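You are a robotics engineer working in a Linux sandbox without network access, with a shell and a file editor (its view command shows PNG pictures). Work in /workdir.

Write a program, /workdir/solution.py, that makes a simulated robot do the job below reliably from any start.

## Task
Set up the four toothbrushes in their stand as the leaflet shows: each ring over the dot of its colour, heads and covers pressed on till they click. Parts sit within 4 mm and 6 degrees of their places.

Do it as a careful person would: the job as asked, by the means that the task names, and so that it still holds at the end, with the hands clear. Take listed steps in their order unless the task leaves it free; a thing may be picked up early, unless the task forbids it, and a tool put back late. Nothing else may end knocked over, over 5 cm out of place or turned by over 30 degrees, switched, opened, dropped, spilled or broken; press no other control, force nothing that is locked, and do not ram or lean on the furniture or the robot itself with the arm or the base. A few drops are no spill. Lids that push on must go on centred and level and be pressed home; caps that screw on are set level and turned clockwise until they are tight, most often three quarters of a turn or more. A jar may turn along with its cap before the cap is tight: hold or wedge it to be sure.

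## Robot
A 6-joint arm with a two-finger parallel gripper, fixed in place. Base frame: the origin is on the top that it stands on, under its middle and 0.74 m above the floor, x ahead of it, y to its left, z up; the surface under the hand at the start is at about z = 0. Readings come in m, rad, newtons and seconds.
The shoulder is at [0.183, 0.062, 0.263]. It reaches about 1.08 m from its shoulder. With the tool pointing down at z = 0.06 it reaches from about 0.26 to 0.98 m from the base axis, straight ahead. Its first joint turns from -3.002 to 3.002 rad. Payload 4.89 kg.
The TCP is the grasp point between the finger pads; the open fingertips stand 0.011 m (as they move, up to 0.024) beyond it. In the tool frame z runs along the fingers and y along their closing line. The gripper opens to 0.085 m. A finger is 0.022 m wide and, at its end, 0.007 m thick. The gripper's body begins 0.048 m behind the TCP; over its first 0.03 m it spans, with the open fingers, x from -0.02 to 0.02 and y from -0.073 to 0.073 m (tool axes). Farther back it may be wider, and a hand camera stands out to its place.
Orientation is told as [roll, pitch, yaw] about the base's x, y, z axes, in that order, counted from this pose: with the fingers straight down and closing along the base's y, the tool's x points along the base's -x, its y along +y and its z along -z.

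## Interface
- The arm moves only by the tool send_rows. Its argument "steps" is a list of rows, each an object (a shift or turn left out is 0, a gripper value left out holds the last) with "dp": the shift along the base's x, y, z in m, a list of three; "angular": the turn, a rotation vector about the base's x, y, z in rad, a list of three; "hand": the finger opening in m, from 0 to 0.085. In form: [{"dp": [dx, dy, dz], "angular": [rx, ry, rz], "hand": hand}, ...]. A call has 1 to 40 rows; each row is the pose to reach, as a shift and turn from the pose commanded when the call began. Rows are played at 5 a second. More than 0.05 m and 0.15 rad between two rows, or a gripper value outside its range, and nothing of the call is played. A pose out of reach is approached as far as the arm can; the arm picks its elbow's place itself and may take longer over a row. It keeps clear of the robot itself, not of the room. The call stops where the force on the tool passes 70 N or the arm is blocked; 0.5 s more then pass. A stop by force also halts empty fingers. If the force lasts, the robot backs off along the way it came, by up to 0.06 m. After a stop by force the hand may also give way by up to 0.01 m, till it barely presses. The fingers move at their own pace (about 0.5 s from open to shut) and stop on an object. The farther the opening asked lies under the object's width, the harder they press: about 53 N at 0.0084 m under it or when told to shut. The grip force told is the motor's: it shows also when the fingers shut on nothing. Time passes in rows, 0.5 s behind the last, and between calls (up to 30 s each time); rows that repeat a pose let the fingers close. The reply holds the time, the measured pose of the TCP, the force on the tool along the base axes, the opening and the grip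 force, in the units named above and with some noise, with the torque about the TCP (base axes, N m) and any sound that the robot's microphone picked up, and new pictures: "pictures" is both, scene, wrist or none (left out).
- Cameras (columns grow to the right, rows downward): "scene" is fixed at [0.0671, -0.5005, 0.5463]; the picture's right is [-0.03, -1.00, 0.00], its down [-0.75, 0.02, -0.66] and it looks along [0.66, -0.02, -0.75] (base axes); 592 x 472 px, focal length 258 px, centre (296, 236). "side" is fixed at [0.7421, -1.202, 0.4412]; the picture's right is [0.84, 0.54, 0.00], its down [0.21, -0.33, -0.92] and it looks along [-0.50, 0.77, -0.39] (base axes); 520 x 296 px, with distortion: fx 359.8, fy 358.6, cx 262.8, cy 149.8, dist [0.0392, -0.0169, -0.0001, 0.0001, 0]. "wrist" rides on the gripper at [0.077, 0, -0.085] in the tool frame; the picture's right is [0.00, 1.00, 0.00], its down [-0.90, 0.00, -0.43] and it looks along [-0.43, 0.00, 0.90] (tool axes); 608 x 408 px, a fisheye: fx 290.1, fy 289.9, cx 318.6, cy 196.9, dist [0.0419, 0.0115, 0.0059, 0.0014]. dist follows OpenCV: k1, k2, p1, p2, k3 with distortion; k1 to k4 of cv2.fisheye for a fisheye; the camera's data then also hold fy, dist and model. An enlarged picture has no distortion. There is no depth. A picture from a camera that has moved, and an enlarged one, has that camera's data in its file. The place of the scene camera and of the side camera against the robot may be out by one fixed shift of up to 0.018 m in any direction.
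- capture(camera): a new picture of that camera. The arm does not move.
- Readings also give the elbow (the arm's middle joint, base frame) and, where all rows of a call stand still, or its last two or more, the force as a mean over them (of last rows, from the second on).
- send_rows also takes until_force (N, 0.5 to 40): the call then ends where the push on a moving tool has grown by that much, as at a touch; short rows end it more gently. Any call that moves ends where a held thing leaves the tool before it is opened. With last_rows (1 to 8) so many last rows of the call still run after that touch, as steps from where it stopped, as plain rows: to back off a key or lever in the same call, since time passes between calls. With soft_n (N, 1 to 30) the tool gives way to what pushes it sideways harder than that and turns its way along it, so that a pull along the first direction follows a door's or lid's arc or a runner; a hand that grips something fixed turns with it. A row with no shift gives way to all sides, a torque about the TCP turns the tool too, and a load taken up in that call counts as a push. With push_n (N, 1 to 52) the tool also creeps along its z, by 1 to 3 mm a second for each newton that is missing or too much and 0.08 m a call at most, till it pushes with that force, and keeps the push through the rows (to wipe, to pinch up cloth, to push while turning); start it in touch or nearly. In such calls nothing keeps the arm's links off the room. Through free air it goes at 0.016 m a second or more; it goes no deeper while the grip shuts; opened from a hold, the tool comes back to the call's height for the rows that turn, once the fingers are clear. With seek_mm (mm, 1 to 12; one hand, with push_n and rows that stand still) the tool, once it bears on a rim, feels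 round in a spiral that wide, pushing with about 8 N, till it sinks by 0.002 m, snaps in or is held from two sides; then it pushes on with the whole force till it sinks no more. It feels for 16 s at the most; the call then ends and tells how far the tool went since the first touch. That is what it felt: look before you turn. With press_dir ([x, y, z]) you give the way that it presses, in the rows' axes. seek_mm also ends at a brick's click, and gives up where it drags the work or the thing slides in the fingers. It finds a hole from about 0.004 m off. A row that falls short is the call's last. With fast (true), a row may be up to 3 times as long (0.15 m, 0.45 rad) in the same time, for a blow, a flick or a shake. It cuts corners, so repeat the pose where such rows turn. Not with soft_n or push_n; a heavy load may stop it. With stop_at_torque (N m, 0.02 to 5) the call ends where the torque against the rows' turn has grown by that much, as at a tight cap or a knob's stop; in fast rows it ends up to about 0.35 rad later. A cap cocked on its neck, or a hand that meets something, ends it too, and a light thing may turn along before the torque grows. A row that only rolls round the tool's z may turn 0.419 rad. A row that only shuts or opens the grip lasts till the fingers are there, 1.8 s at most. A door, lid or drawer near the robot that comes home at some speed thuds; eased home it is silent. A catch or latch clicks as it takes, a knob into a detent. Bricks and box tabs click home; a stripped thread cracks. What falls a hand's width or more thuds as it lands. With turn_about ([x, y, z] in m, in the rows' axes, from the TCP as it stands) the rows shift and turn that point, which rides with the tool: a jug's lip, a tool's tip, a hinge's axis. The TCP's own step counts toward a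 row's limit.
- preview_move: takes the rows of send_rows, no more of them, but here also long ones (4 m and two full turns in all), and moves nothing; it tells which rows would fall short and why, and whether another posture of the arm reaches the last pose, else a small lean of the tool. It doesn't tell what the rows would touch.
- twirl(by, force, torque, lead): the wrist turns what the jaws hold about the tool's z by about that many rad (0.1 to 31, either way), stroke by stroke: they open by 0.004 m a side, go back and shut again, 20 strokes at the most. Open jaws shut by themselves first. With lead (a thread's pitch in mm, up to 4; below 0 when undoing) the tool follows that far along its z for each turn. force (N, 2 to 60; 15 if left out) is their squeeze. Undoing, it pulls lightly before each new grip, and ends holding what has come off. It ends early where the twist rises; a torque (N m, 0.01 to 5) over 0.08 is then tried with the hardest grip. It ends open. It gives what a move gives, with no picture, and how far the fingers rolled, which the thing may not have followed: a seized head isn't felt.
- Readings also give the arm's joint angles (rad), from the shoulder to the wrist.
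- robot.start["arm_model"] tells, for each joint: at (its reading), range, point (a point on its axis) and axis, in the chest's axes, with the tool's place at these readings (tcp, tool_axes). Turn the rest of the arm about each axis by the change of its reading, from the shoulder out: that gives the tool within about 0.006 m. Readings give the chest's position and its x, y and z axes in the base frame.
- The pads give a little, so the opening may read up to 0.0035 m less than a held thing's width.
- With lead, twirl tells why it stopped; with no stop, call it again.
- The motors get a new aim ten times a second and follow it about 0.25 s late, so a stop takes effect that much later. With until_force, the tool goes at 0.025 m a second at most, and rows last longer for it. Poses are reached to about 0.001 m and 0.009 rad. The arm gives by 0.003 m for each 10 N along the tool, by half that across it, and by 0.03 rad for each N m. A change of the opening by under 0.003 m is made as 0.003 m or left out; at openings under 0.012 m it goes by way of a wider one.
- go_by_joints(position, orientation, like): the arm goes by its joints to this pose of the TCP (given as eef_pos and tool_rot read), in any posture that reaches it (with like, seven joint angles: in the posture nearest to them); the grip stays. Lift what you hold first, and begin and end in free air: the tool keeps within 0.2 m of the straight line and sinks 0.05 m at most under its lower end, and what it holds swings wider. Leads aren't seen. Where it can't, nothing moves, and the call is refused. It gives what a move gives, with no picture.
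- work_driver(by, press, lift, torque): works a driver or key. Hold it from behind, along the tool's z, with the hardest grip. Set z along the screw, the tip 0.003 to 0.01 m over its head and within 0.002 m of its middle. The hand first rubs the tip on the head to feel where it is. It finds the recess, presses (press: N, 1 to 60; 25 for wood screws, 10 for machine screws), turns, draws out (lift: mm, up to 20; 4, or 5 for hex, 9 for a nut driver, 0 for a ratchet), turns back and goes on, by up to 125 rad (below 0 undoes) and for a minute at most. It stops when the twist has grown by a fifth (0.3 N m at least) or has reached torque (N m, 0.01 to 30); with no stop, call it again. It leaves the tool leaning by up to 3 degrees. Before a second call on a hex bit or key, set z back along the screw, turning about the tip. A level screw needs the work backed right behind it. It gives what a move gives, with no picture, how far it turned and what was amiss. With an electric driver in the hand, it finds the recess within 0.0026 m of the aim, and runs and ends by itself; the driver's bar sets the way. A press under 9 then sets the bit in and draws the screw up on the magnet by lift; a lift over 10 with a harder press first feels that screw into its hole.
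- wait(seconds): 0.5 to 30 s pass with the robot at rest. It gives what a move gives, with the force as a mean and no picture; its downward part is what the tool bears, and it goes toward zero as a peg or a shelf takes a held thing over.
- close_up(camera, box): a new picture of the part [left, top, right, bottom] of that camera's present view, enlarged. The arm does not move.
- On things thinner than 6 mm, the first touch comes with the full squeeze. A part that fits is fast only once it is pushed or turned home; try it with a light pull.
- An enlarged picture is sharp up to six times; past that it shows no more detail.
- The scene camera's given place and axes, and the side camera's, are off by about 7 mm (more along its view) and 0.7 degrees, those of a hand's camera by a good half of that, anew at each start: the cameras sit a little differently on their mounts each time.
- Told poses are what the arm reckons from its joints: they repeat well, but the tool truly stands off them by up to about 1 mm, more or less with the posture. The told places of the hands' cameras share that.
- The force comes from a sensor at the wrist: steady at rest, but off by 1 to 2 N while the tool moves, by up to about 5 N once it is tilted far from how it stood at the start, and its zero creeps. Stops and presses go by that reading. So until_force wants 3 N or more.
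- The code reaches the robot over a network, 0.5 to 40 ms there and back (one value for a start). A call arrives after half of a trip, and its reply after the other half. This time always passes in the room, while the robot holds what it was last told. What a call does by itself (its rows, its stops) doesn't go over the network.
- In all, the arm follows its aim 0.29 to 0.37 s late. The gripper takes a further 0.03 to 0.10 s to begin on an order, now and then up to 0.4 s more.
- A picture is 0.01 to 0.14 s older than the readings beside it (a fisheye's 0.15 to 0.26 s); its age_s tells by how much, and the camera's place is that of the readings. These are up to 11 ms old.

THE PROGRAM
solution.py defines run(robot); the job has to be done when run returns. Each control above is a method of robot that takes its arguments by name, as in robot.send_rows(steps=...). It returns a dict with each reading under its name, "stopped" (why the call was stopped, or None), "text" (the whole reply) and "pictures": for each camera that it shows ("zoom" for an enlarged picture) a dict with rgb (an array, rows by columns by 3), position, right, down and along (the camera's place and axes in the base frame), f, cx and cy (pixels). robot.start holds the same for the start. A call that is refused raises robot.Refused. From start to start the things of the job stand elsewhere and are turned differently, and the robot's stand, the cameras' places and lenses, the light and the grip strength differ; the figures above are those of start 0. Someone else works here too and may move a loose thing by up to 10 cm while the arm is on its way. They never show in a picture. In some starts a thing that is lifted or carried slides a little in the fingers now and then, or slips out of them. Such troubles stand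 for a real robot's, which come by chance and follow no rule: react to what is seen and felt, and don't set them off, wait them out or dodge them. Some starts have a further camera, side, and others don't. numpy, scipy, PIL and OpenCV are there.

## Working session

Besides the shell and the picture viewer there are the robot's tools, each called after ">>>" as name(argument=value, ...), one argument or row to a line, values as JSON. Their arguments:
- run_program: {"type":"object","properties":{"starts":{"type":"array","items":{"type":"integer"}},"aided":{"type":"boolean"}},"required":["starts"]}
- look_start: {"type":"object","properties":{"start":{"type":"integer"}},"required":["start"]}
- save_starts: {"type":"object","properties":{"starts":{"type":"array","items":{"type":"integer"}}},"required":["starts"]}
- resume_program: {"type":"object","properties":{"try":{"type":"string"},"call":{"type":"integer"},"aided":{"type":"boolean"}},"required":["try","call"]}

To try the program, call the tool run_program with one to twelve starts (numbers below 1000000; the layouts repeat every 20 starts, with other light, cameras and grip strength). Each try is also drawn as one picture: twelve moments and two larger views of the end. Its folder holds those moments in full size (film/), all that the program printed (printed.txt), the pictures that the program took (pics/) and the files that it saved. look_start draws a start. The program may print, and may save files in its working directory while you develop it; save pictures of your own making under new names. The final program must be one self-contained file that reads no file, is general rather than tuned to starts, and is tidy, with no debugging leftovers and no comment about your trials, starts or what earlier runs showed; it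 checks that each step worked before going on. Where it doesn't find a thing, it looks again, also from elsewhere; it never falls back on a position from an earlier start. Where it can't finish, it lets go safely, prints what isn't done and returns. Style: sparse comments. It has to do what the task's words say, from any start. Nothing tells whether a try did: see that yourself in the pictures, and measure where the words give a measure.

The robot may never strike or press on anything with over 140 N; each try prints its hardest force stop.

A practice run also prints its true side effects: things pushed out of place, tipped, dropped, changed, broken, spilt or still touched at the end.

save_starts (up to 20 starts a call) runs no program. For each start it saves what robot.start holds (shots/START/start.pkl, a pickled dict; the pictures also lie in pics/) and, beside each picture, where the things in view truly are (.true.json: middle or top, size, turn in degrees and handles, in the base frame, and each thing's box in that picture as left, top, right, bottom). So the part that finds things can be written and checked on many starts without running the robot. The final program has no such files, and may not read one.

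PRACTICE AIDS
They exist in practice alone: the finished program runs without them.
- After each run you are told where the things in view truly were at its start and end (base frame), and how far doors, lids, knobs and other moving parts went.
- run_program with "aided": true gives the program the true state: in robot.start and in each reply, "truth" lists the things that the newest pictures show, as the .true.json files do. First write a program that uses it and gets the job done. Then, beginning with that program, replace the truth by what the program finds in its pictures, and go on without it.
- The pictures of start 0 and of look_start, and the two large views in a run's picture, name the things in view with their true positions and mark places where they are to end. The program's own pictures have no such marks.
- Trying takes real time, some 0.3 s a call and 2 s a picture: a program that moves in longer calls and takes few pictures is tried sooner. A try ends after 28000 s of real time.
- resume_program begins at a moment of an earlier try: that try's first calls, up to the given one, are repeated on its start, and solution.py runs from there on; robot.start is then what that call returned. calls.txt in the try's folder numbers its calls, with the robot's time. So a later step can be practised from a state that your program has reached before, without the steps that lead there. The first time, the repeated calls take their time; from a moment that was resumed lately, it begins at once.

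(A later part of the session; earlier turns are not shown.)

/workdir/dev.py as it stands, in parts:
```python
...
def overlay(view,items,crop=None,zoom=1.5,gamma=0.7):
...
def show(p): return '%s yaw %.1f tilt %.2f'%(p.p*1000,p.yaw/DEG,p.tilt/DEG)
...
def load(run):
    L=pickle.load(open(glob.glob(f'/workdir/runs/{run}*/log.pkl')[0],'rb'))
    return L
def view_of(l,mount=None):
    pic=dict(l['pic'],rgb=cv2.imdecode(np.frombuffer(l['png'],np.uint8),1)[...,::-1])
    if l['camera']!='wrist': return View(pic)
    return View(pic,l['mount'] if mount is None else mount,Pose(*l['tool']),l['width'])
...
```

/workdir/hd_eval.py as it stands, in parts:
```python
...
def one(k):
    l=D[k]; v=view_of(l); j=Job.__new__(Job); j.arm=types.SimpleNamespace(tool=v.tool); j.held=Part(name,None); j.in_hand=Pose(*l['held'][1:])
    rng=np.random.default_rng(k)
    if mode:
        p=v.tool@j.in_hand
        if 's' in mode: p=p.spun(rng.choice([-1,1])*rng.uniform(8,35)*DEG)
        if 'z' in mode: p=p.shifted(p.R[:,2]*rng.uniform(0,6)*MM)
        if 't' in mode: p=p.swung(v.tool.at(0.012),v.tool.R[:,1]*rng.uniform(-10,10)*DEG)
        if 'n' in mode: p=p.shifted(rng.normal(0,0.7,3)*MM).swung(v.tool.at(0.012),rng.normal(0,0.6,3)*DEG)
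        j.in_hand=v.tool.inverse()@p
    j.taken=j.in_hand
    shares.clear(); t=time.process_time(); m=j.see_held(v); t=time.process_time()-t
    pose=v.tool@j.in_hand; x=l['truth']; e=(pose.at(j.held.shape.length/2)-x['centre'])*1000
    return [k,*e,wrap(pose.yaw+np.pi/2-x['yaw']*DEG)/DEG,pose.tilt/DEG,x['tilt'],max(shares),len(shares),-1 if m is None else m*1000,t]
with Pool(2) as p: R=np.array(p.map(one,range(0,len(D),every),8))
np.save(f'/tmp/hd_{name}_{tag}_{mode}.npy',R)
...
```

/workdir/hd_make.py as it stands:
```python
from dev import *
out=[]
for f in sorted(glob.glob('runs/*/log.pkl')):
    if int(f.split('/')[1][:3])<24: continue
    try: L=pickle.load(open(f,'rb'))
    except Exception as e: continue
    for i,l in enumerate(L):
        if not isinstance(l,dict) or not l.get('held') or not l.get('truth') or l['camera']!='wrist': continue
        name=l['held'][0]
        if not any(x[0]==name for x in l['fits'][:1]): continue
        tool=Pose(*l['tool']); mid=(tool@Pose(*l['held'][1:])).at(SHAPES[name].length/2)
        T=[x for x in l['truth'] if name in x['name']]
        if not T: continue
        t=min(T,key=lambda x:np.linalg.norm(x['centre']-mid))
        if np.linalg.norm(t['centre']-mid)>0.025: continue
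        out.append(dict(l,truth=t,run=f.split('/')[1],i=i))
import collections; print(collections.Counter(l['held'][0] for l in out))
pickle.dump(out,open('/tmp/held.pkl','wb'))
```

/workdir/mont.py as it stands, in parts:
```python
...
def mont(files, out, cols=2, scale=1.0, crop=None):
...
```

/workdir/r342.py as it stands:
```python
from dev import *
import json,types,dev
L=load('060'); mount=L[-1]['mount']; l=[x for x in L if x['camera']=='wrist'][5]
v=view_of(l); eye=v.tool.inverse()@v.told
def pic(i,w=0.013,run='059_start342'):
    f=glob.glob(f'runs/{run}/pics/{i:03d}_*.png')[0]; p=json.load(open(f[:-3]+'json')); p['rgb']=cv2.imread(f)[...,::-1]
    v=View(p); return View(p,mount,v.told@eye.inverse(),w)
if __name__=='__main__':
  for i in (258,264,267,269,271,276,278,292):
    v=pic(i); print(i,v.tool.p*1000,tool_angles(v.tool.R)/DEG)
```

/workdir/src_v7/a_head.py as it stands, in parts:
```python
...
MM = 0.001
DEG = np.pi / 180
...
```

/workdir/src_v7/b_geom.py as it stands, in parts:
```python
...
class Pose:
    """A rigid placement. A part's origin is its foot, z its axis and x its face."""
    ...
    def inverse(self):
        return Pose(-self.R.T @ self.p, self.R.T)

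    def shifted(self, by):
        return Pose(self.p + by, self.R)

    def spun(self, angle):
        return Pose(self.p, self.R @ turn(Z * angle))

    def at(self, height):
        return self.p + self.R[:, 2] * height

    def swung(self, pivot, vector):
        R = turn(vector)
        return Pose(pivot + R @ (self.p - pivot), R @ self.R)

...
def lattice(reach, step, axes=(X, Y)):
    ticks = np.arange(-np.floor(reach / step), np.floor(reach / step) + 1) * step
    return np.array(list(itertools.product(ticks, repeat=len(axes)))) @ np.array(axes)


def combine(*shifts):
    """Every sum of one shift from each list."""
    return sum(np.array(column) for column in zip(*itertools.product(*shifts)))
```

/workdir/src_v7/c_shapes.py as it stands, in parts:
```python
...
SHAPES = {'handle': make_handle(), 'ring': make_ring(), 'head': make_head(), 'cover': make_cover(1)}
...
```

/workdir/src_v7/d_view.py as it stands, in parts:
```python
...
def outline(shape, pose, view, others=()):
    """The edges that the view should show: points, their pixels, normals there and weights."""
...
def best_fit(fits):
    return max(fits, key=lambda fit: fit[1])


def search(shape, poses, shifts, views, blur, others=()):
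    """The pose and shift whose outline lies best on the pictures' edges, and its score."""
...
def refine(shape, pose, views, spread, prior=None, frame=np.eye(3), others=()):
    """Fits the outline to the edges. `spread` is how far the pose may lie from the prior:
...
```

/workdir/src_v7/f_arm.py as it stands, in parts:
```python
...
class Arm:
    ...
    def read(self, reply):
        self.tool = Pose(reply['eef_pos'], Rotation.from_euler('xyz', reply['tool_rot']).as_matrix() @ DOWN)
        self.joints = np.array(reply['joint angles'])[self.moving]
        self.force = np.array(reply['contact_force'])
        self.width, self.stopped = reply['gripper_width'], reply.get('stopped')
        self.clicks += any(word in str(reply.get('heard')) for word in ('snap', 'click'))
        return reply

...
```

```bash
cd /workdir && python3 - <<'E'
import numpy as np,pickle
np.set_printoptions(precision=2,suppress=True,linewidth=200)
D=pickle.load(open('/tmp/held_head.pkl','rb')); R=np.load('/tmp/hd_head_old_.npy')
bad=(np.linalg.norm(R[:,1:4],axis=1)>3.5)|(np.abs(R[:,5]-R[:,6])>3)|((np.abs(R[:,4])>4))
for row in R[bad][13:]: print(D[int(row[0])]['run'],D[int(row[0])]['i'],row)
print('low shares but right:'); 
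for row in R[~bad&(R[:,7]<0.55)]: print(D[int(row[0])]['run'],D[int(row[0])]['i'],row)
E
cat > r342c.py <<'E'
from r342 import *
inh=[x for x in L if x['held'] and x['held'][0]=='head' and x['n']==231][0]['held']
S=SHAPES['head']
for i in (264,267,269,271,276,278):
    v=pic(i); tool=v.tool; before=tool@Pose(*inh[1:])
    frame = np.array([np.cross(tool.R[:, 1], before.R[:, 2]), tool.R[:, 1], before.R[:, 2]]).T
    shifts=combine(lattice(1.5*MM,0.5*MM,frame.T[1:2]),lattice(2*MM,0.6*MM,frame.T[:1]),lattice(0,2*MM,frame.T[2:]))
    pose,s=search(S,[before],shifts,[v],0.5*MM); print(i,show(pose),s)
    print('  ',[(a,round(search(S,[pose.spun(a*DEG)],lattice(MM,0.5*MM,pose.R.T[:2]),[v],0.3*MM)[1],2)) for a in range(-48,49,4)].__repr__().replace('np.float64',''))
    for a in (0,5,-5):
        o,sh=refine(S,pose.spun(a*DEG),[v],(0.002,0.001,0.002,0.01,0.02,0.2),frame=frame); print('   ',show(o),'%.2f'%sh,(tool.inverse()@o).p*1000)
E
python3 r342c.py
```

```text
054_start10 92 [ 682.     -1.54    0.3    -0.46 -177.58    0.92    0.      0.55    3.      6.64    0.36]
054_start13 80 [691.    -0.04  -0.96  -0.26  -7.37   0.34   0.     0.53   3.     2.6    0.31]
055_start19 66 [ 729.      0.58    2.34    0.31 -179.84    0.45    1.      0.59    3.      2.51    0.45]
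055_start19 68 [730.     3.82  -4.99  -6.19 126.94   6.41   0.     0.46  24.    34.93   2.59]
055_start19 69 [731.     7.23   0.2   -6.54 127.04   0.34   7.     0.47  24.     1.01   2.37]
055_start19 70 [732.     7.98   0.48  -2.3  125.15   6.84   7.     0.52  24.     8.26   2.31]
056_start12 77 [ 766.     -1.      0.05   -0.57 -179.51    1.6     1.      0.59    3.      2.99    0.41]
056_start18 139 [781.    -3.11  -0.05   0.46   0.35   0.22   4.     0.53   3.     0.83   0.46]
056_start18 140 [782.    -1.97   0.64   0.66   0.6    0.27   4.     0.55   3.     0.51   0.47]
056_start18 141 [783.    -2.41   0.5    0.77  -0.21   0.12   4.     0.59   3.     0.5    0.46]
056_start6 94 [807.    -1.49  -5.51  -1.15   3.54   0.24   1.     0.54   6.     7.54   0.76]
low shares but right:
026_start23 69 [26.   -0.85 -0.54  0.17 -0.06  0.3   0.    0.54  3.    0.73  0.39]
026_start23 74 [28.   -0.72 -0.47 -0.15 -0.95  0.65  1.    0.52 24.    2.29  2.25]
026_start26 57 [51.   -1.23  0.16 -0.05  0.06  0.22  0.    0.52  3.    0.96  0.35]
026_start26 62 [53.   -0.86 -0.14 -0.39  0.21  0.32  0.    0.55  3.    0.88  0.34]
027_start23 50 [67.   -0.93 -1.05  0.24 -0.27  0.28  1.    0.53  3.    1.01  0.35]
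027_start23 60 [71.   -0.96 -1.44 -0.63 -0.34  0.96  1.    0.53  3.    1.79  0.35]
027_start31 58 [110.    -0.07   0.75  -0.56  -0.31   0.43   1.     0.54   3.     0.17   0.35]
029_start0 315 [114.     0.21  -0.22  -0.18   3.33   0.66   1.     0.45  24.     3.05   2.21]
029_start0 316 [115.    -1.72  -2.01  -0.48   2.08   2.81   1.     0.47  24.     4.85   2.08]
031_start16 59 [191.     0.89   0.38  -0.79  -0.28   0.25   0.     0.54   3.     0.88   0.39]
031_start16 71 [193.     0.36   0.55  -0.75   0.94   0.69   1.     0.52   3.     1.21   0.31]
031_start7 118 [233.     1.15  -1.05   0.56   2.93   0.23   1.     0.54   3.     1.28   0.41]
032_start15 90 [260.     1.22   0.09   0.2   -0.08   0.31   1.     0.51  24.     0.77   2.23]
032_start15 102 [262.     0.75   0.16   0.64  -0.29   0.64   0.     0.54   3.     0.73   0.35]
032_start8 80 [280.     0.06   0.13  -0.67   1.53   0.89   1.     0.55   3.     1.44   0.37]
034_start40 56 [317.     0.94  -0.68  -0.09   0.8    0.33   0.     0.54   3.     1.55   0.39]
034_start43 47 [329.    -1.03  -0.83  -0.79  -0.04   0.35   1.     0.52   3.     3.     0.39]
034_start50 57 [390.    -1.7   -0.45  -0.82  -0.64   0.59   0.     0.52   6.     2.49   0.65]
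042_start53 50 [428.    -0.16   1.11   0.16  -0.14   0.34   1.     0.52  24.     0.63   2.31]
042_start53 55 [430.    -0.79   0.09  -0.36   0.28   0.47   0.     0.53   3.     0.77   0.37]
042_start53 60 [432.    -0.2    0.04  -0.44  -0.39   0.52   1.     0.54   3.     1.14   0.35]
044_start208 53 [501.    -1.05  -0.2   -0.1    0.43   0.41   0.     0.54   3.     1.3    0.38]
044_start213 53 [519.     0.37  -0.85   0.63   0.72   0.34   0.     0.55   3.     0.64   0.32]
044_start231 56 [585.     0.23   0.31  -0.37   0.18   0.31   0.     0.53   3.     1.32   0.33]
053_start16 105 [654.     1.06   0.26  -1.03  -0.15   0.2    0.     0.54   3.     1.72   0.33]
054_start16 81 [704.     0.26   0.17  -0.95  -0.16   0.53   1.     0.52   3.     1.32   0.36]
056_start16 321 [774.     0.24  -0.13  -0.47  -0.     0.46   1.     0.52   3.     1.16   0.38]
056_start16 339 [776.     1.01   0.43  -0.95  -0.91   0.59   2.     0.5   24.     1.59   2.71]
056_start18 138 [780.    -2.81   0.22   1.49   0.09   3.79   2.     0.53   9.     6.31   1.09]
057_start1 87 [820.     0.63  -1.53  -0.64   2.6    0.1    1.     0.55   3.     1.7    0.38]
057_start16 93 [836.     0.99  -0.51   0.1   -0.31   0.94   2.     0.49  24.     1.51   2.69]
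057_start16 94 [837.     1.4    0.4   -0.34  -0.85   0.26   2.     0.55   3.     0.51   0.4 ]
264 [ 297.42 -578.48  182.81] yaw -93.8 tilt 0.87 0.33707657522433876
   [(-48, (0.39)), (-44, (0.41)), (-40, (0.41)), (-36, (0.43)), (-32, (0.42)), (-28, (0.4)), (-24, (0.39)), (-20, (0.4)), (-16, (0.41)), (-12, (0.41)), (-8, (0.4)), (-4, (0.39)), (0, (0.38)), (4, (0.38)), (8, (0.36)), (12, (0.36)), (16, (0.36)), (20, (0.36)), (24, (0.37)), (28, (0.37)), (32, (0.36)), (36, (0.38)), (40, (0.36)), (44, (0.36)), (48, (0.37))]
    [ 297.9  -578.63  183.22] yaw -95.7 tilt 0.63 0.25 [ 1.47  0.25 32.18]
    [ 298.05 -578.81  182.92] yaw -89.1 tilt 0.92 0.23 [ 1.7   0.25 32.49]
    [ 297.92 -578.65  183.18] yaw -97.0 tilt 0.62 0.26 [ 1.49  0.25 32.22]
267 [ 295.67 -575.69  191.95] yaw -55.4 tilt 2.86 0.3244767932974732
   [(-48, (0.36)), (-44, (0.38)), (-40, (0.39)), (-36, (0.41)), (-32, (0.39)), (-28, (0.39)), (-24, (0.39)), (-20, (0.38)), (-16, (0.38)), (-12, (0.37)), (-8, (0.36)), (-4, (0.36)), (0, (0.35)), (4, (0.34)), (8, (0.33)), (12, (0.33)), (16, (0.33)), (20, (0.33)), (24, (0.34)), (28, (0.34)), (32, (0.34)), (36, (0.35)), (40, (0.36)), (44, (0.37)), (48, (0.37))]
    [ 295.91 -575.49  191.74] yaw -55.7 tilt 2.86 0.20 [ 1.85  0.26 32.8 ]
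    [ 295.69 -575.48  191.69] yaw -52.4 tilt 2.90 0.22 [ 1.63  0.3  32.86]
    [ 295.68 -575.48  191.86] yaw -60.9 tilt 2.98 0.24 [ 1.61  0.3  32.69]
269 [ 288.41 -575.21  195.67] yaw -56.0 tilt 5.49 0.326316634125323
   [(-48, (0.31)), (-44, (0.34)), (-40, (0.34)), (-36, (0.36)), (-32, (0.37)), (-28, (0.38)), (-24, (0.39)), (-20, (0.39)), (-16, (0.38)), (-12, (0.36)), (-8, (0.36)), (-4, (0.36)), (0, (0.36)), (4, (0.36)), (8, (0.35)), (12, (0.33)), (16, (0.34)), (20, (0.33)), (24, (0.34)), (28, (0.35)), (32, (0.37)), (36, (0.36)), (40, (0.37)), (44, (0.37)), (48, (0.38))]
    [ 288.28 -574.99  195.41] yaw -60.0 tilt 5.66 0.19 [-2.11  0.81 32.88]
    [ 288.07 -574.9   195.2 ] yaw -53.9 tilt 5.31 0.18 [-2.31  0.76 33.11]
    [ 288.36 -574.97  195.49] yaw -63.7 tilt 5.67 0.20 [-2.04  0.78 32.79]
271 [ 292.39 -576.76  179.84] yaw -54.5 tilt 5.53 0.35190030066854494
   [(-48, (0.37)), (-44, (0.38)), (-40, (0.37)), (-36, (0.39)), (-32, (0.39)), (-28, (0.39)), (-24, (0.41)), (-20, (0.4)), (-16, (0.4)), (-12, (0.38)), (-8, (0.37)), (-4, (0.38)), (0, (0.37)), (4, (0.35)), (8, (0.35)), (12, (0.34)), (16, (0.34)), (20, (0.33)), (24, (0.33)), (28, (0.34)), (32, (0.35)), (36, (0.36)), (40, (0.37)), (44, (0.37)), (48, (0.37))]
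    [ 292.04 -576.84  179.66] yaw -55.2 tilt 5.60 0.18 [-2.28  1.15 32.82]
    [ 291.41 -576.61  179.54] yaw -45.7 tilt 5.81 0.21 [-2.92  1.02 33.01]
    [ 292.58 -576.29  179.75] yaw -61.2 tilt 5.64 0.18 [-1.85  0.51 32.7 ]
276 [ 292.87 -575.29  186.48] yaw -55.5 tilt 5.84 0.3152243924094234
   [(-48, (0.35)), (-44, (0.39)), (-40, (0.38)), (-36, (0.4)), (-32, (0.38)), (-28, (0.4)), (-24, (0.39)), (-20, (0.37)), (-16, (0.38)), (-12, (0.38)), (-8, (0.37)), (-4, (0.37)), (0, (0.38)), (4, (0.35)), (8, (0.33)), (12, (0.34)), (16, (0.35)), (20, (0.34)), (24, (0.36)), (28, (0.35)), (32, (0.34)), (36, (0.35)), (40, (0.37)), (44, (0.36)), (48, (0.36))]
    [ 293.11 -575.08  186.84] yaw -54.5 tilt 5.79 0.21 [ 1.8   0.24 32.22]
    [ 293.29 -575.12  187.07] yaw -50.3 tilt 5.92 0.20 [ 1.95  0.25 31.98]
    [ 293.14 -575.1   186.81] yaw -60.9 tilt 5.75 0.20 [ 1.83  0.26 32.25]
278 [ 293.97 -575.61  191.86] yaw -55.4 tilt 2.84 0.32443125348261354
   [(-48, (0.37)), (-44, (0.38)), (-40, (0.4)), (-36, (0.41)), (-32, (0.39)), (-28, (0.39)), (-24, (0.38)), (-20, (0.38)), (-16, (0.37)), (-12, (0.37)), (-8, (0.36)), (-4, (0.36)), (0, (0.36)), (4, (0.35)), (8, (0.34)), (12, (0.33)), (16, (0.34)), (20, (0.33)), (24, (0.35)), (28, (0.34)), (32, (0.34)), (36, (0.36)), (40, (0.37)), (44, (0.37)), (48, (0.37))]
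    [ 294.21 -575.52  191.53] yaw -53.9 tilt 2.71 0.23 [ 1.88  0.37 32.91]
    [ 294.47 -575.57  191.92] yaw -53.0 tilt 2.60 0.22 [ 2.12  0.37 32.51]
    [ 294.34 -575.54  191.7 ] yaw -60.0 tilt 2.71 0.25 [ 1.99  0.37 32.74]
```

```bash
cd /workdir && cat > r342d.py <<'E'
from r342 import *
l=[x for x in L if x['held'] and x['held'][0]=='head' and x['n']==231][0]; inh=l['held']
S=SHAPES['head']; v=pic(264); g=view_of(l)
ims=[overlay(g,[(S,g.tool@Pose(*inh[1:]))],600),overlay(v,[(S,v.tool@Pose(*inh[1:]))],600)]
# exhaustive
tool=v.tool; before=tool@Pose(*inh[1:]); res=[]
frame = np.array([np.cross(tool.R[:, 1], before.R[:, 2]), tool.R[:, 1], before.R[:, 2]]).T
for tilt in range(-12,13,2):
  for roll in (-3,0,3):
    for a in range(-48,49,8):
        s=before.spun(a*DEG).swung(tool.at(0.012),tool.R[:,1]*tilt*DEG+tool.R[:,0]*roll*DEG)
        p,sc=search(S,[s],combine(lattice(1*MM,0.5*MM,frame.T[1:2]),lattice(3*MM,0.6*MM,frame.T[:1]),lattice(8*MM,2*MM,frame.T[2:])),[v],0.5*MM)
        res.append((sc,tilt,roll,a,p))
res.sort(key=lambda r:-r[0]); out=[]
for sc,tilt,roll,a,p in res[:25]:
    o,sh=refine(S,p,[v],(0.002,0.001,0.002,0.01,0.02,0.2),frame=frame); out.append((o,sh)); print('%.2f'%sc,tilt,roll,a,show(o),'%.2f'%sh,(tool.inverse()@o).p*1000)
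ims.append(overlay(v,[(S,best_fit(out)[0])],600)); mont(ims,'v/a.png',3)
E
python3 r342d.py
```

```text
0.59 -6 -3 -48 [ 297.38 -578.92  175.09] yaw -138.4 tilt 6.49 0.46 [ 1.28  0.72 40.33]
0.57 -4 -3 -48 [ 297.52 -579.07  175.29] yaw -138.8 tilt 4.95 0.47 [ 1.48  0.72 40.13]
0.56 0 0 -40 [ 297.59 -579.09  175.08] yaw -132.0 tilt 1.00 0.45 [ 1.54  0.68 40.33]
0.55 4 0 -40 [ 299.53 -580.8   179.17] yaw -132.6 tilt 4.58 0.43 [ 4.14  0.39 36.26]
0.55 -6 0 -40 [ 297.29 -578.76  174.81] yaw -133.2 tilt 5.36 0.48 [ 1.09  0.69 40.6 ]
0.55 6 0 -40 [ 299.57 -580.86  179.07] yaw -132.0 tilt 6.40 0.42 [ 4.22  0.4  36.36]
0.54 -4 3 -40 [ 297.62 -578.9   175.25] yaw -133.1 tilt 4.60 0.43 [ 1.42  0.53 40.16]
0.54 0 0 -32 [ 297.67 -579.18  175.29] yaw -129.6 tilt 0.98 0.44 [ 1.66  0.67 40.13]
0.54 -4 0 -40 [ 297.71 -579.18  175.76] yaw -133.0 tilt 3.80 0.45 [ 1.7   0.65 39.65]
0.53 -2 -3 -48 [ 297.54 -579.13  175.23] yaw -140.4 tilt 3.85 0.50 [ 1.54  0.74 40.18]
0.53 -8 0 -40 [ 297.34 -578.78  175.01] yaw -133.1 tilt 6.82 0.49 [ 1.14  0.66 40.4 ]
0.53 2 0 -40 [ 299.28 -580.62  178.89] yaw -132.8 tilt 2.91 0.43 [ 3.84  0.46 36.54]
0.53 -6 3 -40 [ 297.64 -578.94  175.43] yaw -133.7 tilt 5.68 0.46 [ 1.46  0.54 39.98]
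0.53 -4 0 48 [ 297.36 -578.84  174.83] yaw -44.4 tilt 3.49 0.38 [ 1.2   0.69 40.58]
0.53 -4 0 -16 [ 297.2  -578.71  174.45] yaw -111.5 tilt 3.58 0.44 [ 0.99  0.71 40.96]
0.53 -4 0 -24 [ 297.4  -578.9   174.99] yaw -115.9 tilt 3.76 0.40 [ 1.27  0.7  40.42]
0.53 -2 0 -40 [ 297.31 -578.8   174.5 ] yaw -133.9 tilt 1.63 0.48 [ 1.14  0.69 40.91]
0.53 -6 -3 -40 [ 297.42 -578.97  175.2 ] yaw -134.4 tilt 6.37 0.43 [ 1.34  0.73 40.21]
0.52 -2 0 32 [ 297.27 -578.75  174.41] yaw -62.1 tilt 1.70 0.36 [ 1.08  0.69 41.  ]
0.52 -4 -3 -40 [ 297.37 -578.92  174.89] yaw -134.4 tilt 4.99 0.42 [ 1.27  0.73 40.52]
0.52 -8 -3 -48 [ 297.21 -578.75  174.75] yaw -141.6 tilt 8.03 0.50 [ 1.03  0.74 40.66]
0.52 12 0 -40 [ 298.14 -579.65  175.08] yaw -136.2 tilt 12.87 0.42 [ 2.32  0.63 40.34]
0.52 0 -3 -8 [ 298.02 -579.66  176.4 ] yaw -105.9 tilt 3.32 0.47 [ 2.27  0.75 39.02]
0.52 -4 0 -32 [ 297.47 -578.97  175.15] yaw -122.8 tilt 3.46 0.41 [ 1.38  0.69 40.26]
0.52 -4 0 40 [ 297.35 -578.84  174.84] yaw -50.6 tilt 3.62 0.36 [ 1.19  0.7  40.57]
```

View /workdir/v/a.png

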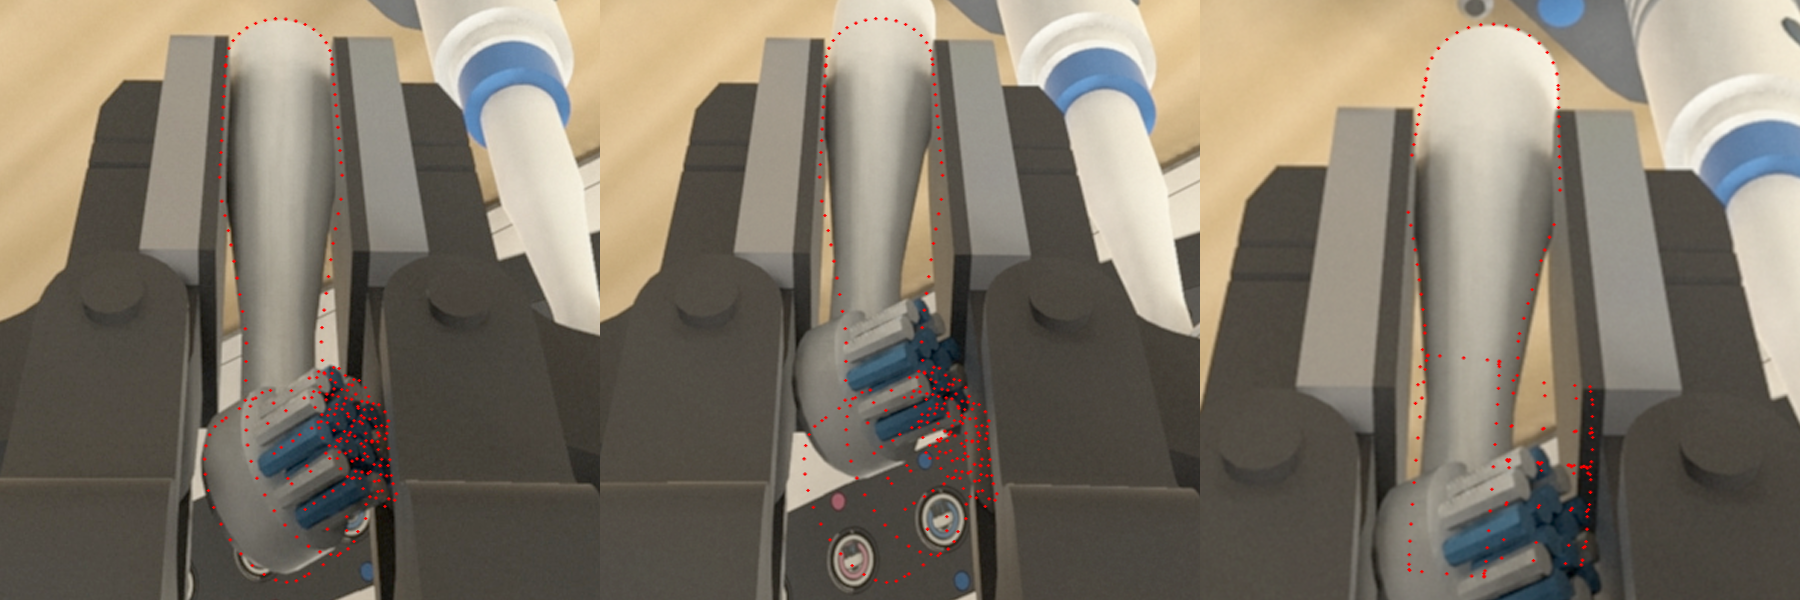

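```bash
cd /workdir && cat > r342e.py <<'E'
from r342 import *
l=[x for x in L if x['held'] and x['held'][0]=='head' and x['n']==231][0]; inh=l['held']
S=SHAPES['head']; ims=[]
for i in (264,267,271):
  v=pic(i)
  tool=v.tool; before=tool@Pose(*inh[1:]); res=[]
  frame = np.array([np.cross(tool.R[:, 1], before.R[:, 2]), tool.R[:, 1], before.R[:, 2]]).T
  for tilt in range(-8,9,2):
    for a in (-8,-4,0,4,8):
        s=before.spun(a*DEG).swung(tool.at(0.012),tool.R[:,1]*tilt*DEG)
        p,sc=search(S,[s],combine(lattice(1.5*MM,0.5*MM,frame.T[1:2]),lattice(4*MM,0.6*MM,frame.T[:1]),lattice(14*MM,1*MM,frame.T[2:])),[v],0.4*MM)
        res.append((sc,tilt,a,p))
  res.sort(key=lambda r:-r[0]); out=[]
  for sc,tilt,a,p in res[:8]:
    o,sh=refine(S,p,[v],(0.002,0.001,0.002,0.01,0.02,0.2),frame=frame); out.append((o,sh)); print(i,'%.2f'%sc,tilt,a,show(o),'%.2f'%sh,(tool.inverse()@o).p*1000,len(outline(S,o,v)[0]))
  ims.append(overlay(v,[(S,best_fit(out)[0])],600))
mont(ims,'v/a.png',3)
v=pic(264); p=v.tool@Pose(*inh[1:]); p=p.shifted(-8*MM*p.R[:,2])
print([(a,len(outline(S,p.spun(a*DEG),v)[0])) for a in range(-48,49,8)])
E
python3 r342e.py
```

```text
264 0.53 0 -8 [ 295.17 -576.44  168.6 ] yaw -104.1 tilt 0.71 0.35 [-2.11  0.67 46.78] 189
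264 0.53 2 -8 [ 296.25 -577.69  171.29] yaw -104.4 tilt 2.58 0.40 [-0.42  0.72 44.11] 211
264 0.53 -8 8 [ 297.08 -578.53  174.39] yaw -83.5 tilt 7.17 0.38 [ 0.78  0.68 41.01] 256
264 0.53 -8 4 [ 297.38 -578.82  175.16] yaw -89.3 tilt 7.41 0.40 [ 1.2   0.66 40.25] 252
264 0.53 6 8 [ 297.74 -579.25  174.81] yaw -87.1 tilt 6.75 0.37 [ 1.76  0.66 40.61] 260
264 0.53 4 4 [ 298.35 -579.81  176.54] yaw -89.9 tilt 4.81 0.38 [ 2.6   0.6  38.88] 256
264 0.53 2 0 [ 299.27 -580.6   178.84] yaw -93.5 tilt 2.86 0.34 [ 3.81  0.45 36.59] 251
264 0.53 4 0 [ 298.38 -579.84  176.63] yaw -95.0 tilt 4.67 0.38 [ 2.64  0.59 38.79] 242
267 0.47 2 -8 [ 291.47 -575.1   178.2 ] yaw -66.2 tilt 1.14 0.38 [-1.89  0.75 46.55] 174
267 0.46 4 -4 [ 293.96 -573.45  180.12] yaw -57.8 tilt 1.46 0.28 [ 0.16 -1.34 44.53] 240
267 0.46 0 -8 [ 292.96 -575.44  180.77] yaw -64.7 tilt 2.66 0.38 [-0.5  0.8 43.9] 188
267 0.45 2 -4 [ 291.79 -575.21  178.71] yaw -60.7 tilt 1.06 0.33 [-1.59  0.79 46.02] 202
267 0.45 2 0 [ 291.66 -575.18  178.49] yaw -54.4 tilt 0.95 0.32 [-1.71  0.79 46.25] 218
267 0.45 4 -8 [ 294.07 -573.18  180.12] yaw -63.9 tilt 1.17 0.29 [ 0.22 -1.62 44.53] 237
267 0.45 0 -4 [ 292.86 -575.48  180.68] yaw -58.3 tilt 2.56 0.32 [-0.58  0.85 44.  ] 220
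267 0.45 6 0 [ 297.63 -577.32  179.55] yaw -58.9 tilt 3.00 0.26 [ 4.49  1.81 44.86] 186
271 0.51 4 -8 [ 297.05 -577.78  168.68] yaw -64.5 tilt 1.73 0.35 [ 3.86  1.4  43.26] 185
271 0.50 4 0 [ 297.04 -577.72  168.64] yaw -55.0 tilt 1.71 0.27 [ 3.84  1.34 43.29] 205
271 0.50 4 -4 [ 297.   -577.85  168.48] yaw -61.3 tilt 1.71 0.29 [ 3.84  1.48 43.45] 186
271 0.50 0 -8 [ 292.48 -576.54  168.14] yaw -65.6 tilt 5.05 0.38 [-0.78  0.93 44.25] 183
271 0.50 6 0 [ 295.13 -577.74  165.27] yaw -54.2 tilt 1.01 0.25 [ 2.3   1.72 46.83] 184
271 0.50 2 -8 [ 290.75 -576.33  165.47] yaw -69.2 tilt 3.58 0.38 [-2.25  1.05 47.07] 170
271 0.49 0 -4 [ 292.69 -576.51  168.35] yaw -56.4 tilt 5.15 0.37 [-0.6   0.86 44.03] 224
271 0.49 6 -8 [ 295.94 -577.71  166.57] yaw -61.2 tilt 0.96 0.30 [ 2.96  1.54 45.45] 175
[(-48, 169), (-40, 173), (-32, 225), (-24, 226), (-16, 232), (-8, 243), (0, 267), (8, 275), (16, 285), (24, 286), (32, 283), (40, 284), (48, 287)]
```

View /workdir/v/a.png

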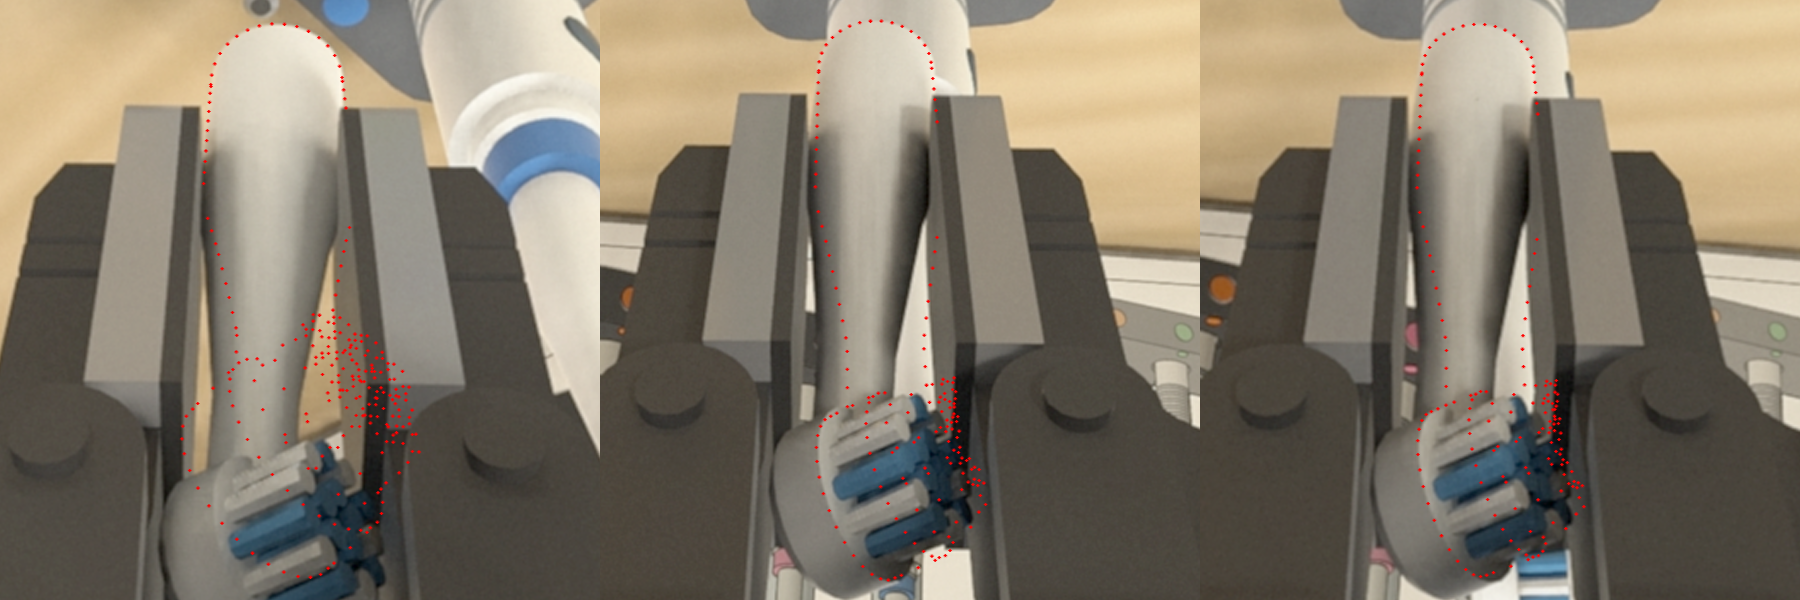

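```bash
cd /workdir && cat > r342f.py <<'E'
from r342 import *
l=[x for x in L if x['held'] and x['held'][0]=='head' and x['n']==231][0]; inh=l['held']
S=SHAPES['head']; ims=[]
for i in (264,267,271):
  v=pic(i)
  tool=v.tool; before=tool@Pose(*inh[1:]); res=[]
  frame = np.array([np.cross(tool.R[:, 1], before.R[:, 2]), tool.R[:, 1], before.R[:, 2]]).T
  for tilt in range(-6,7,1):
   for roll in (-3,-2,-1,0,1,2,3):
    for a in (-4,0,4):
        s=before.spun(a*DEG).swung(tool.at(0.012),tool.R[:,1]*tilt*DEG+tool.R[:,0]*roll*DEG).shifted(-6*MM*before.R[:,2])
        p,sc=search(S,[s],combine(lattice(1.5*MM,0.5*MM,frame.T[1:2]),lattice(3*MM,0.6*MM,frame.T[:1]),lattice(6*MM,1*MM,frame.T[2:])),[v],0.3*MM)
        res.append((sc,tilt,roll,a,p))
  res.sort(key=lambda r:-r[0]); out=[]
  for sc,tilt,roll,a,p in res[:8]:
    o,sh=refine(S,p,[v],(0.002,0.001,0.002,0.01,0.02,0.2),frame=frame); out.append((o,sh)); print(i,'%.2f'%sc,tilt,roll,a,show(o),'%.2f'%sh,(tool.inverse()@o).p*1000,(tool.inverse()@o).R[:,2]/DEG,len(outline(S,o,v)[0]))
  ims.append(overlay(v,[(S,best_fit(out)[0])],600))
mont(ims,'v/a.png',3); print(Pose(*inh[1:]).p*1000,Pose(*inh[1:]).R[:,2]/DEG)
E
python3 r342f.py
```

```text
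264 0.65 2 -2 -4 [ 296.87 -578.44  173.06] yaw -98.4 tilt 3.78 0.46 [ 0.56  0.76 42.35] [ -2.17  -1.94 -57.22] 263
264 0.65 3 -2 -4 [ 296.53 -578.06  172.09] yaw -104.2 tilt 4.61 0.60 [ 0.05  0.76 43.31] [ -2.58  -2.71 -57.17] 258
264 0.63 4 -2 -4 [ 296.1  -577.65  170.93] yaw -104.6 tilt 5.00 0.59 [-0.56  0.8  44.47] [ -3.16  -2.68 -57.15] 255
264 0.63 1 -2 -4 [ 297.18 -578.74  173.97] yaw -100.8 tilt 3.28 0.44 [ 1.    0.74 41.44] [ -1.11  -2.13 -57.25] 269
264 0.62 4 -3 -4 [ 295.95 -577.63  170.73] yaw -102.9 tilt 5.40 0.55 [-0.67  0.9  44.67] [ -3.46  -2.94 -57.12] 256
264 0.62 3 -3 -4 [ 296.71 -578.35  172.76] yaw -103.6 tilt 4.47 0.59 [ 0.39  0.82 42.65] [ -2.26  -2.78 -57.18] 265
264 0.61 2 -3 -4 [ 296.91 -578.51  173.2 ] yaw -103.2 tilt 4.29 0.60 [ 0.64  0.78 42.21] [ -2.05  -2.72 -57.19] 264
264 0.61 3 -2 0 [ 296.58 -578.14  172.27] yaw -104.1 tilt 4.57 0.60 [ 0.14  0.77 43.13] [ -2.49  -2.73 -57.18] 259
267 0.60 3 -2 -4 [ 292.66 -575.41  179.95] yaw -64.7 tilt 2.28 0.49 [-0.76  0.83 44.74] [ -3.34  -2.51 -57.14] 253
267 0.59 3 -3 -4 [ 293.32 -575.57  181.11] yaw -64.1 tilt 2.55 0.53 [-0.14  0.85 43.54] [ -2.8   -2.81 -57.16] 259
267 0.58 4 -3 -4 [ 293.04 -575.53  180.61] yaw -63.8 tilt 2.58 0.49 [-0.39  0.87 44.05] [ -3.19  -2.83 -57.14] 257
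267 0.58 2 -2 -4 [ 293.41 -575.54  181.26] yaw -56.6 tilt 1.75 0.47 [-0.06  0.81 43.39] [ -2.62  -1.98 -57.2 ] 266
267 0.58 4 -2 0 [ 293.07 -575.51  180.64] yaw -63.7 tilt 2.50 0.51 [-0.37  0.85 44.03] [ -3.13  -2.76 -57.14] 258
267 0.58 3 -2 0 [ 293.16 -575.52  180.8 ] yaw -62.7 tilt 2.41 0.48 [-0.29  0.84 43.87] [ -2.85  -2.67 -57.16] 262
267 0.57 4 -2 -4 [ 292.56 -575.37  179.75] yaw -64.7 tilt 2.30 0.48 [-0.85  0.81 44.94] [ -3.5   -2.49 -57.13] 250
267 0.57 2 -3 -4 [ 293.74 -575.66  181.85] yaw -64.7 tilt 2.69 0.56 [ 0.25  0.87 42.79] [ -2.28  -2.87 -57.18] 263
271 0.61 3 -2 -4 [ 292.79 -576.36  168.16] yaw -64.3 tilt 3.15 0.47 [-0.51  0.7  44.21] [ -2.98  -2.57 -57.16] 254
271 0.60 6 -3 -4 [ 297.73 -577.97  169.79] yaw -63.6 tilt 2.59 0.46 [ 4.44  1.46 42.07] [ -5.57  -3.37 -56.92] 256
271 0.60 3 -3 -4 [ 293.11 -576.66  168.75] yaw -63.4 tilt 3.55 0.51 [-0.2   0.94 43.59] [ -2.75  -2.95 -57.15] 259
271 0.59 3 -2 0 [ 293.19 -576.48  168.71] yaw -63.2 tilt 3.38 0.51 [-0.15  0.75 43.62] [ -2.82  -2.75 -57.16] 257
271 0.59 2 -3 -4 [ 293.49 -576.72  169.4 ] yaw -63.7 tilt 3.96 0.53 [ 0.12  0.92 42.9 ] [ -2.26  -2.95 -57.18] 263
271 0.59 2 -2 -4 [ 293.25 -576.59  168.96] yaw -55.3 tilt 3.47 0.41 [-0.1   0.84 43.36] [ -2.32  -1.99 -57.21] 269
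271 0.58 4 -3 -4 [ 292.9  -576.61  168.38] yaw -63.1 tilt 3.31 0.50 [-0.38  0.93 43.97] [ -3.05  -2.93 -57.14] 257
271 0.58 4 -2 -4 [ 292.57 -576.33  167.78] yaw -63.9 tilt 2.87 0.45 [-0.69  0.71 44.61] [ -3.27  -2.5  -57.15] 254
[-0.16  0.   32.6 ] [ -0.11   0.11 -57.3 ]
```

View /workdir/v/a.png

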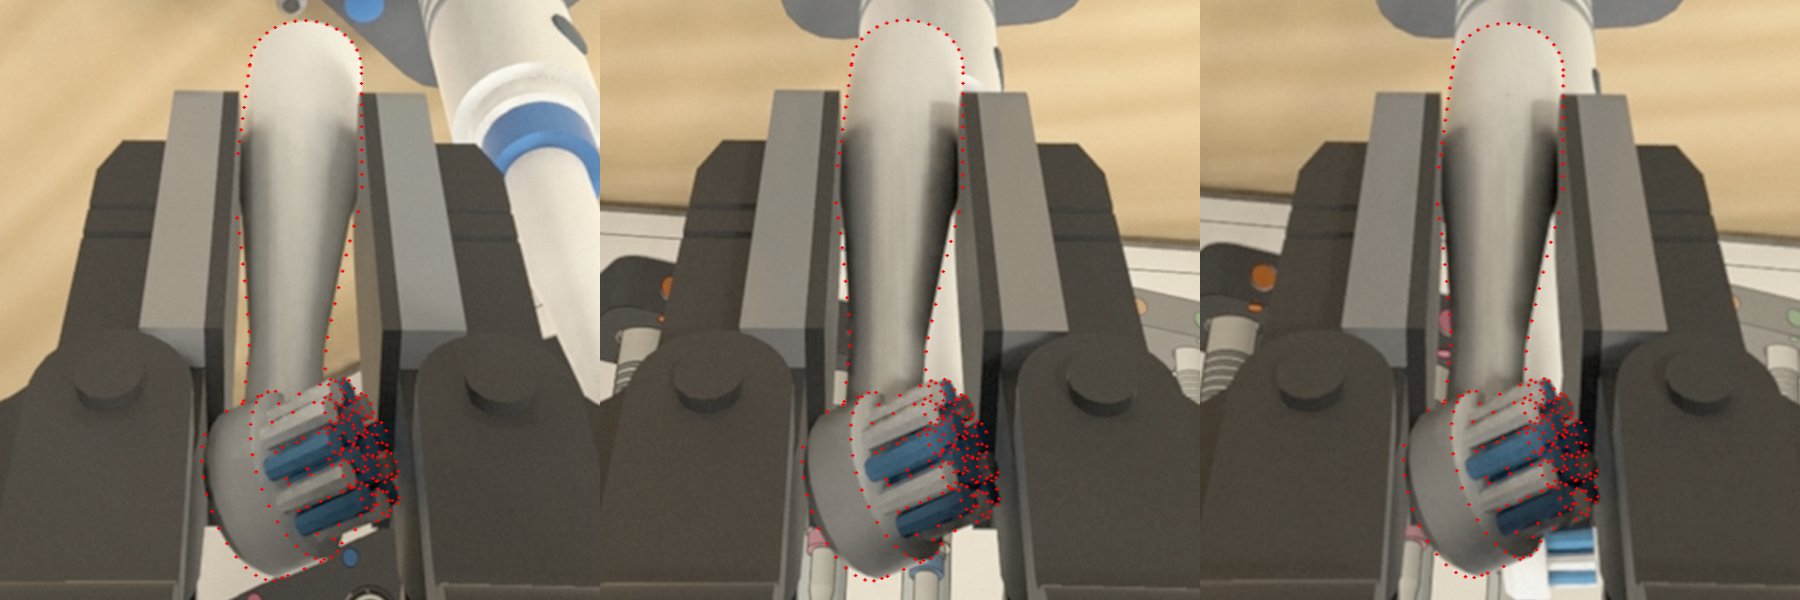

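```bash
cd /workdir
python3 - <<'E'
s=open('/workdir/hd_eval.py').read()
s=s.replace("rng.uniform(0,6)*MM","rng.uniform(0,12)*MM").replace("rng.uniform(-10,10)*DEG)","rng.uniform(-6,6)*DEG)\n        if 'r' in mode: p=p.swung(v.tool.at(0.012),v.tool.R[:,0]*rng.uniform(-3.5,3.5)*DEG)").replace("rng.choice([-1,1])*rng.uniform(8,35)*DEG","rng.uniform(-30,30)*DEG")
s=s.replace("with Pool(2) as p: R=np.array(p.map(one,range(0,len(D),every),8))","""ids=range(0,len(D),every)
if mode and name=='head':
    R0=np.load('/tmp/hd_head_old_.npy'); ids=[k for k in ids if 0<=R0[k,9]<4 and abs(R0[k,4])<3 and R0[k,6]<3 and np.linalg.norm(R0[k,1:4])<3]
with Pool(2) as p: R=np.array(p.map(one,ids,4))""")
open('/workdir/hd_eval.py','w').write(s)
E
time python3 hd_eval.py head old sztr 7; cat src/b_geom.py | sed -n 1,87p
```

```text
old sztr 123 bad 81 unseen 15 share q [0.3  0.37 0.43 0.47] yaw |.| q [ 9.15 46.99 64.47] time 1.9833691235040645
026_start20 45 [ 0.   -0.21 -1.4   1.17  9.15  2.85  0.    0.45 24.    7.55  2.29]
026_start20 61 [ 7.   -1.2  -1.04  2.75 10.43  1.7   0.    0.42 24.   10.61  2.14]
026_start21 60 [14.    0.01 -4.41 -0.48 51.47  9.91  0.    0.46 24.   22.72  2.38]
026_start23 74 [28.   -0.25 -2.79 10.56 23.07  4.81  1.    0.3  24.   -1.    2.34]
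026_start24 63 [35.    0.48 -1.26  6.35 -9.53  5.8   0.    0.32 24.   -1.    2.  ]
026_start26 52 [ 49.    -1.18   1.21  -0.09 -40.06   1.71   0.     0.45  24.    25.14   2.27]
026_start26 68 [56.   -0.93  3.94 -0.52  3.75  9.14  1.    0.5  24.   10.84  2.34]
026_start27 62 [ 63.     2.8    0.91   5.06 -38.1    1.4    0.     0.52  24.    29.67   2.38]
027_start23 56 [ 70.    -3.65   4.98   2.27 -29.05   9.78   0.     0.42  24.    17.83   2.41]
027_start28 51 [84.    1.53 -1.11 11.42 14.34  3.85  1.    0.37 24.   -1.    2.48]
027_start29 50 [ 91.     3.72   0.41   4.71 -41.97  16.09   1.     0.51  24.    22.96   2.51]
027_start30 46 [ 98.     0.17   3.77   4.38 -19.94   3.17   0.     0.4   24.    31.33   2.72]
027_start31 47 [105.     4.96  -2.74   3.34 -39.54   7.59   0.     0.5   24.    33.89   2.6 ]
027_start31 63 [112.     6.91  -1.81   2.91 -51.21   8.95   0.     0.5   24.    22.99   2.55]


# ---------------------------------------------------------------- geometry

def unit(v):
    return v / np.maximum(np.linalg.norm(v, axis=-1, keepdims=True), 1e-12)


def wrap(angle):
    return (angle + np.pi) % (2 * np.pi) - np.pi


def turn(vector):
    return cv2.Rodrigues(np.asarray(vector, float))[0]


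def turn_of(matrix):
    return Rotation.from_matrix(matrix).as_rotvec()


def tool_axes(yaw, lean=0.0, roll=0.0):
    return turn(Z * yaw) @ turn(Y * lean) @ turn(X * roll) @ DOWN


def tool_angles(axes):
    return Rotation.from_matrix(axes @ DOWN).as_euler('ZYX')


class Pose:
    """A rigid placement. A part's origin is its foot, z its axis and x its face."""

    def __init__(self, p=(0, 0, 0), R=np.eye(3)):
        self.p, self.R = np.array(p, float), R

    def __call__(self, points):
        return np.asarray(points) @ self.R.T + self.p

    def __matmul__(self, other):
        return Pose(self(other.p), self.R @ other.R)

    def inverse(self):
        return Pose(-self.R.T @ self.p, self.R.T)

    def shifted(self, by):
        return Pose(self.p + by, self.R)

    def spun(self, angle):
        return Pose(self.p, self.R @ turn(Z * angle))

    def at(self, height):
        return self.p + self.R[:, 2] * height

    def swung(self, pivot, vector):
        R = turn(vector)
        return Pose(pivot + R @ (self.p - pivot), R @ self.R)

    @property
    def yaw(self):
        return np.arctan2(self.R[1, 0], self.R[0, 0])

    @property
    def heading(self):
        """The direction in which z leans."""
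        return np.arctan2(self.R[1, 2], self.R[0, 2])

    @property
    def tilt(self):
        return np.arccos(np.clip(self.R[2, 2], -1, 1))


def upright(point, yaw=0.0):
    return Pose(point, turn(Z * yaw))


def apart(a, b):
    """How far two poses differ, a turn counting as the way of a point 3 cm out."""
    return np.linalg.norm(a.p - b.p) + 0.03 * np.linalg.norm(turn_of(a.R @ b.R.T))


def lattice(reach, step, axes=(X, Y)):
    ticks = np.arange(-np.floor(reach / step), np.floor(reach / step) + 1) * step
    return np.array(list(itertools.product(ticks, repeat=len(axes)))) @ np.array(axes)


def combine(*shifts):
    """Every sum of one shift from each list."""
    return sum(np.array(column) for column in zip(*itertools.product(*shifts)))
real	2m6.985s
user	4m3.424s
sys	0m2.189s
```

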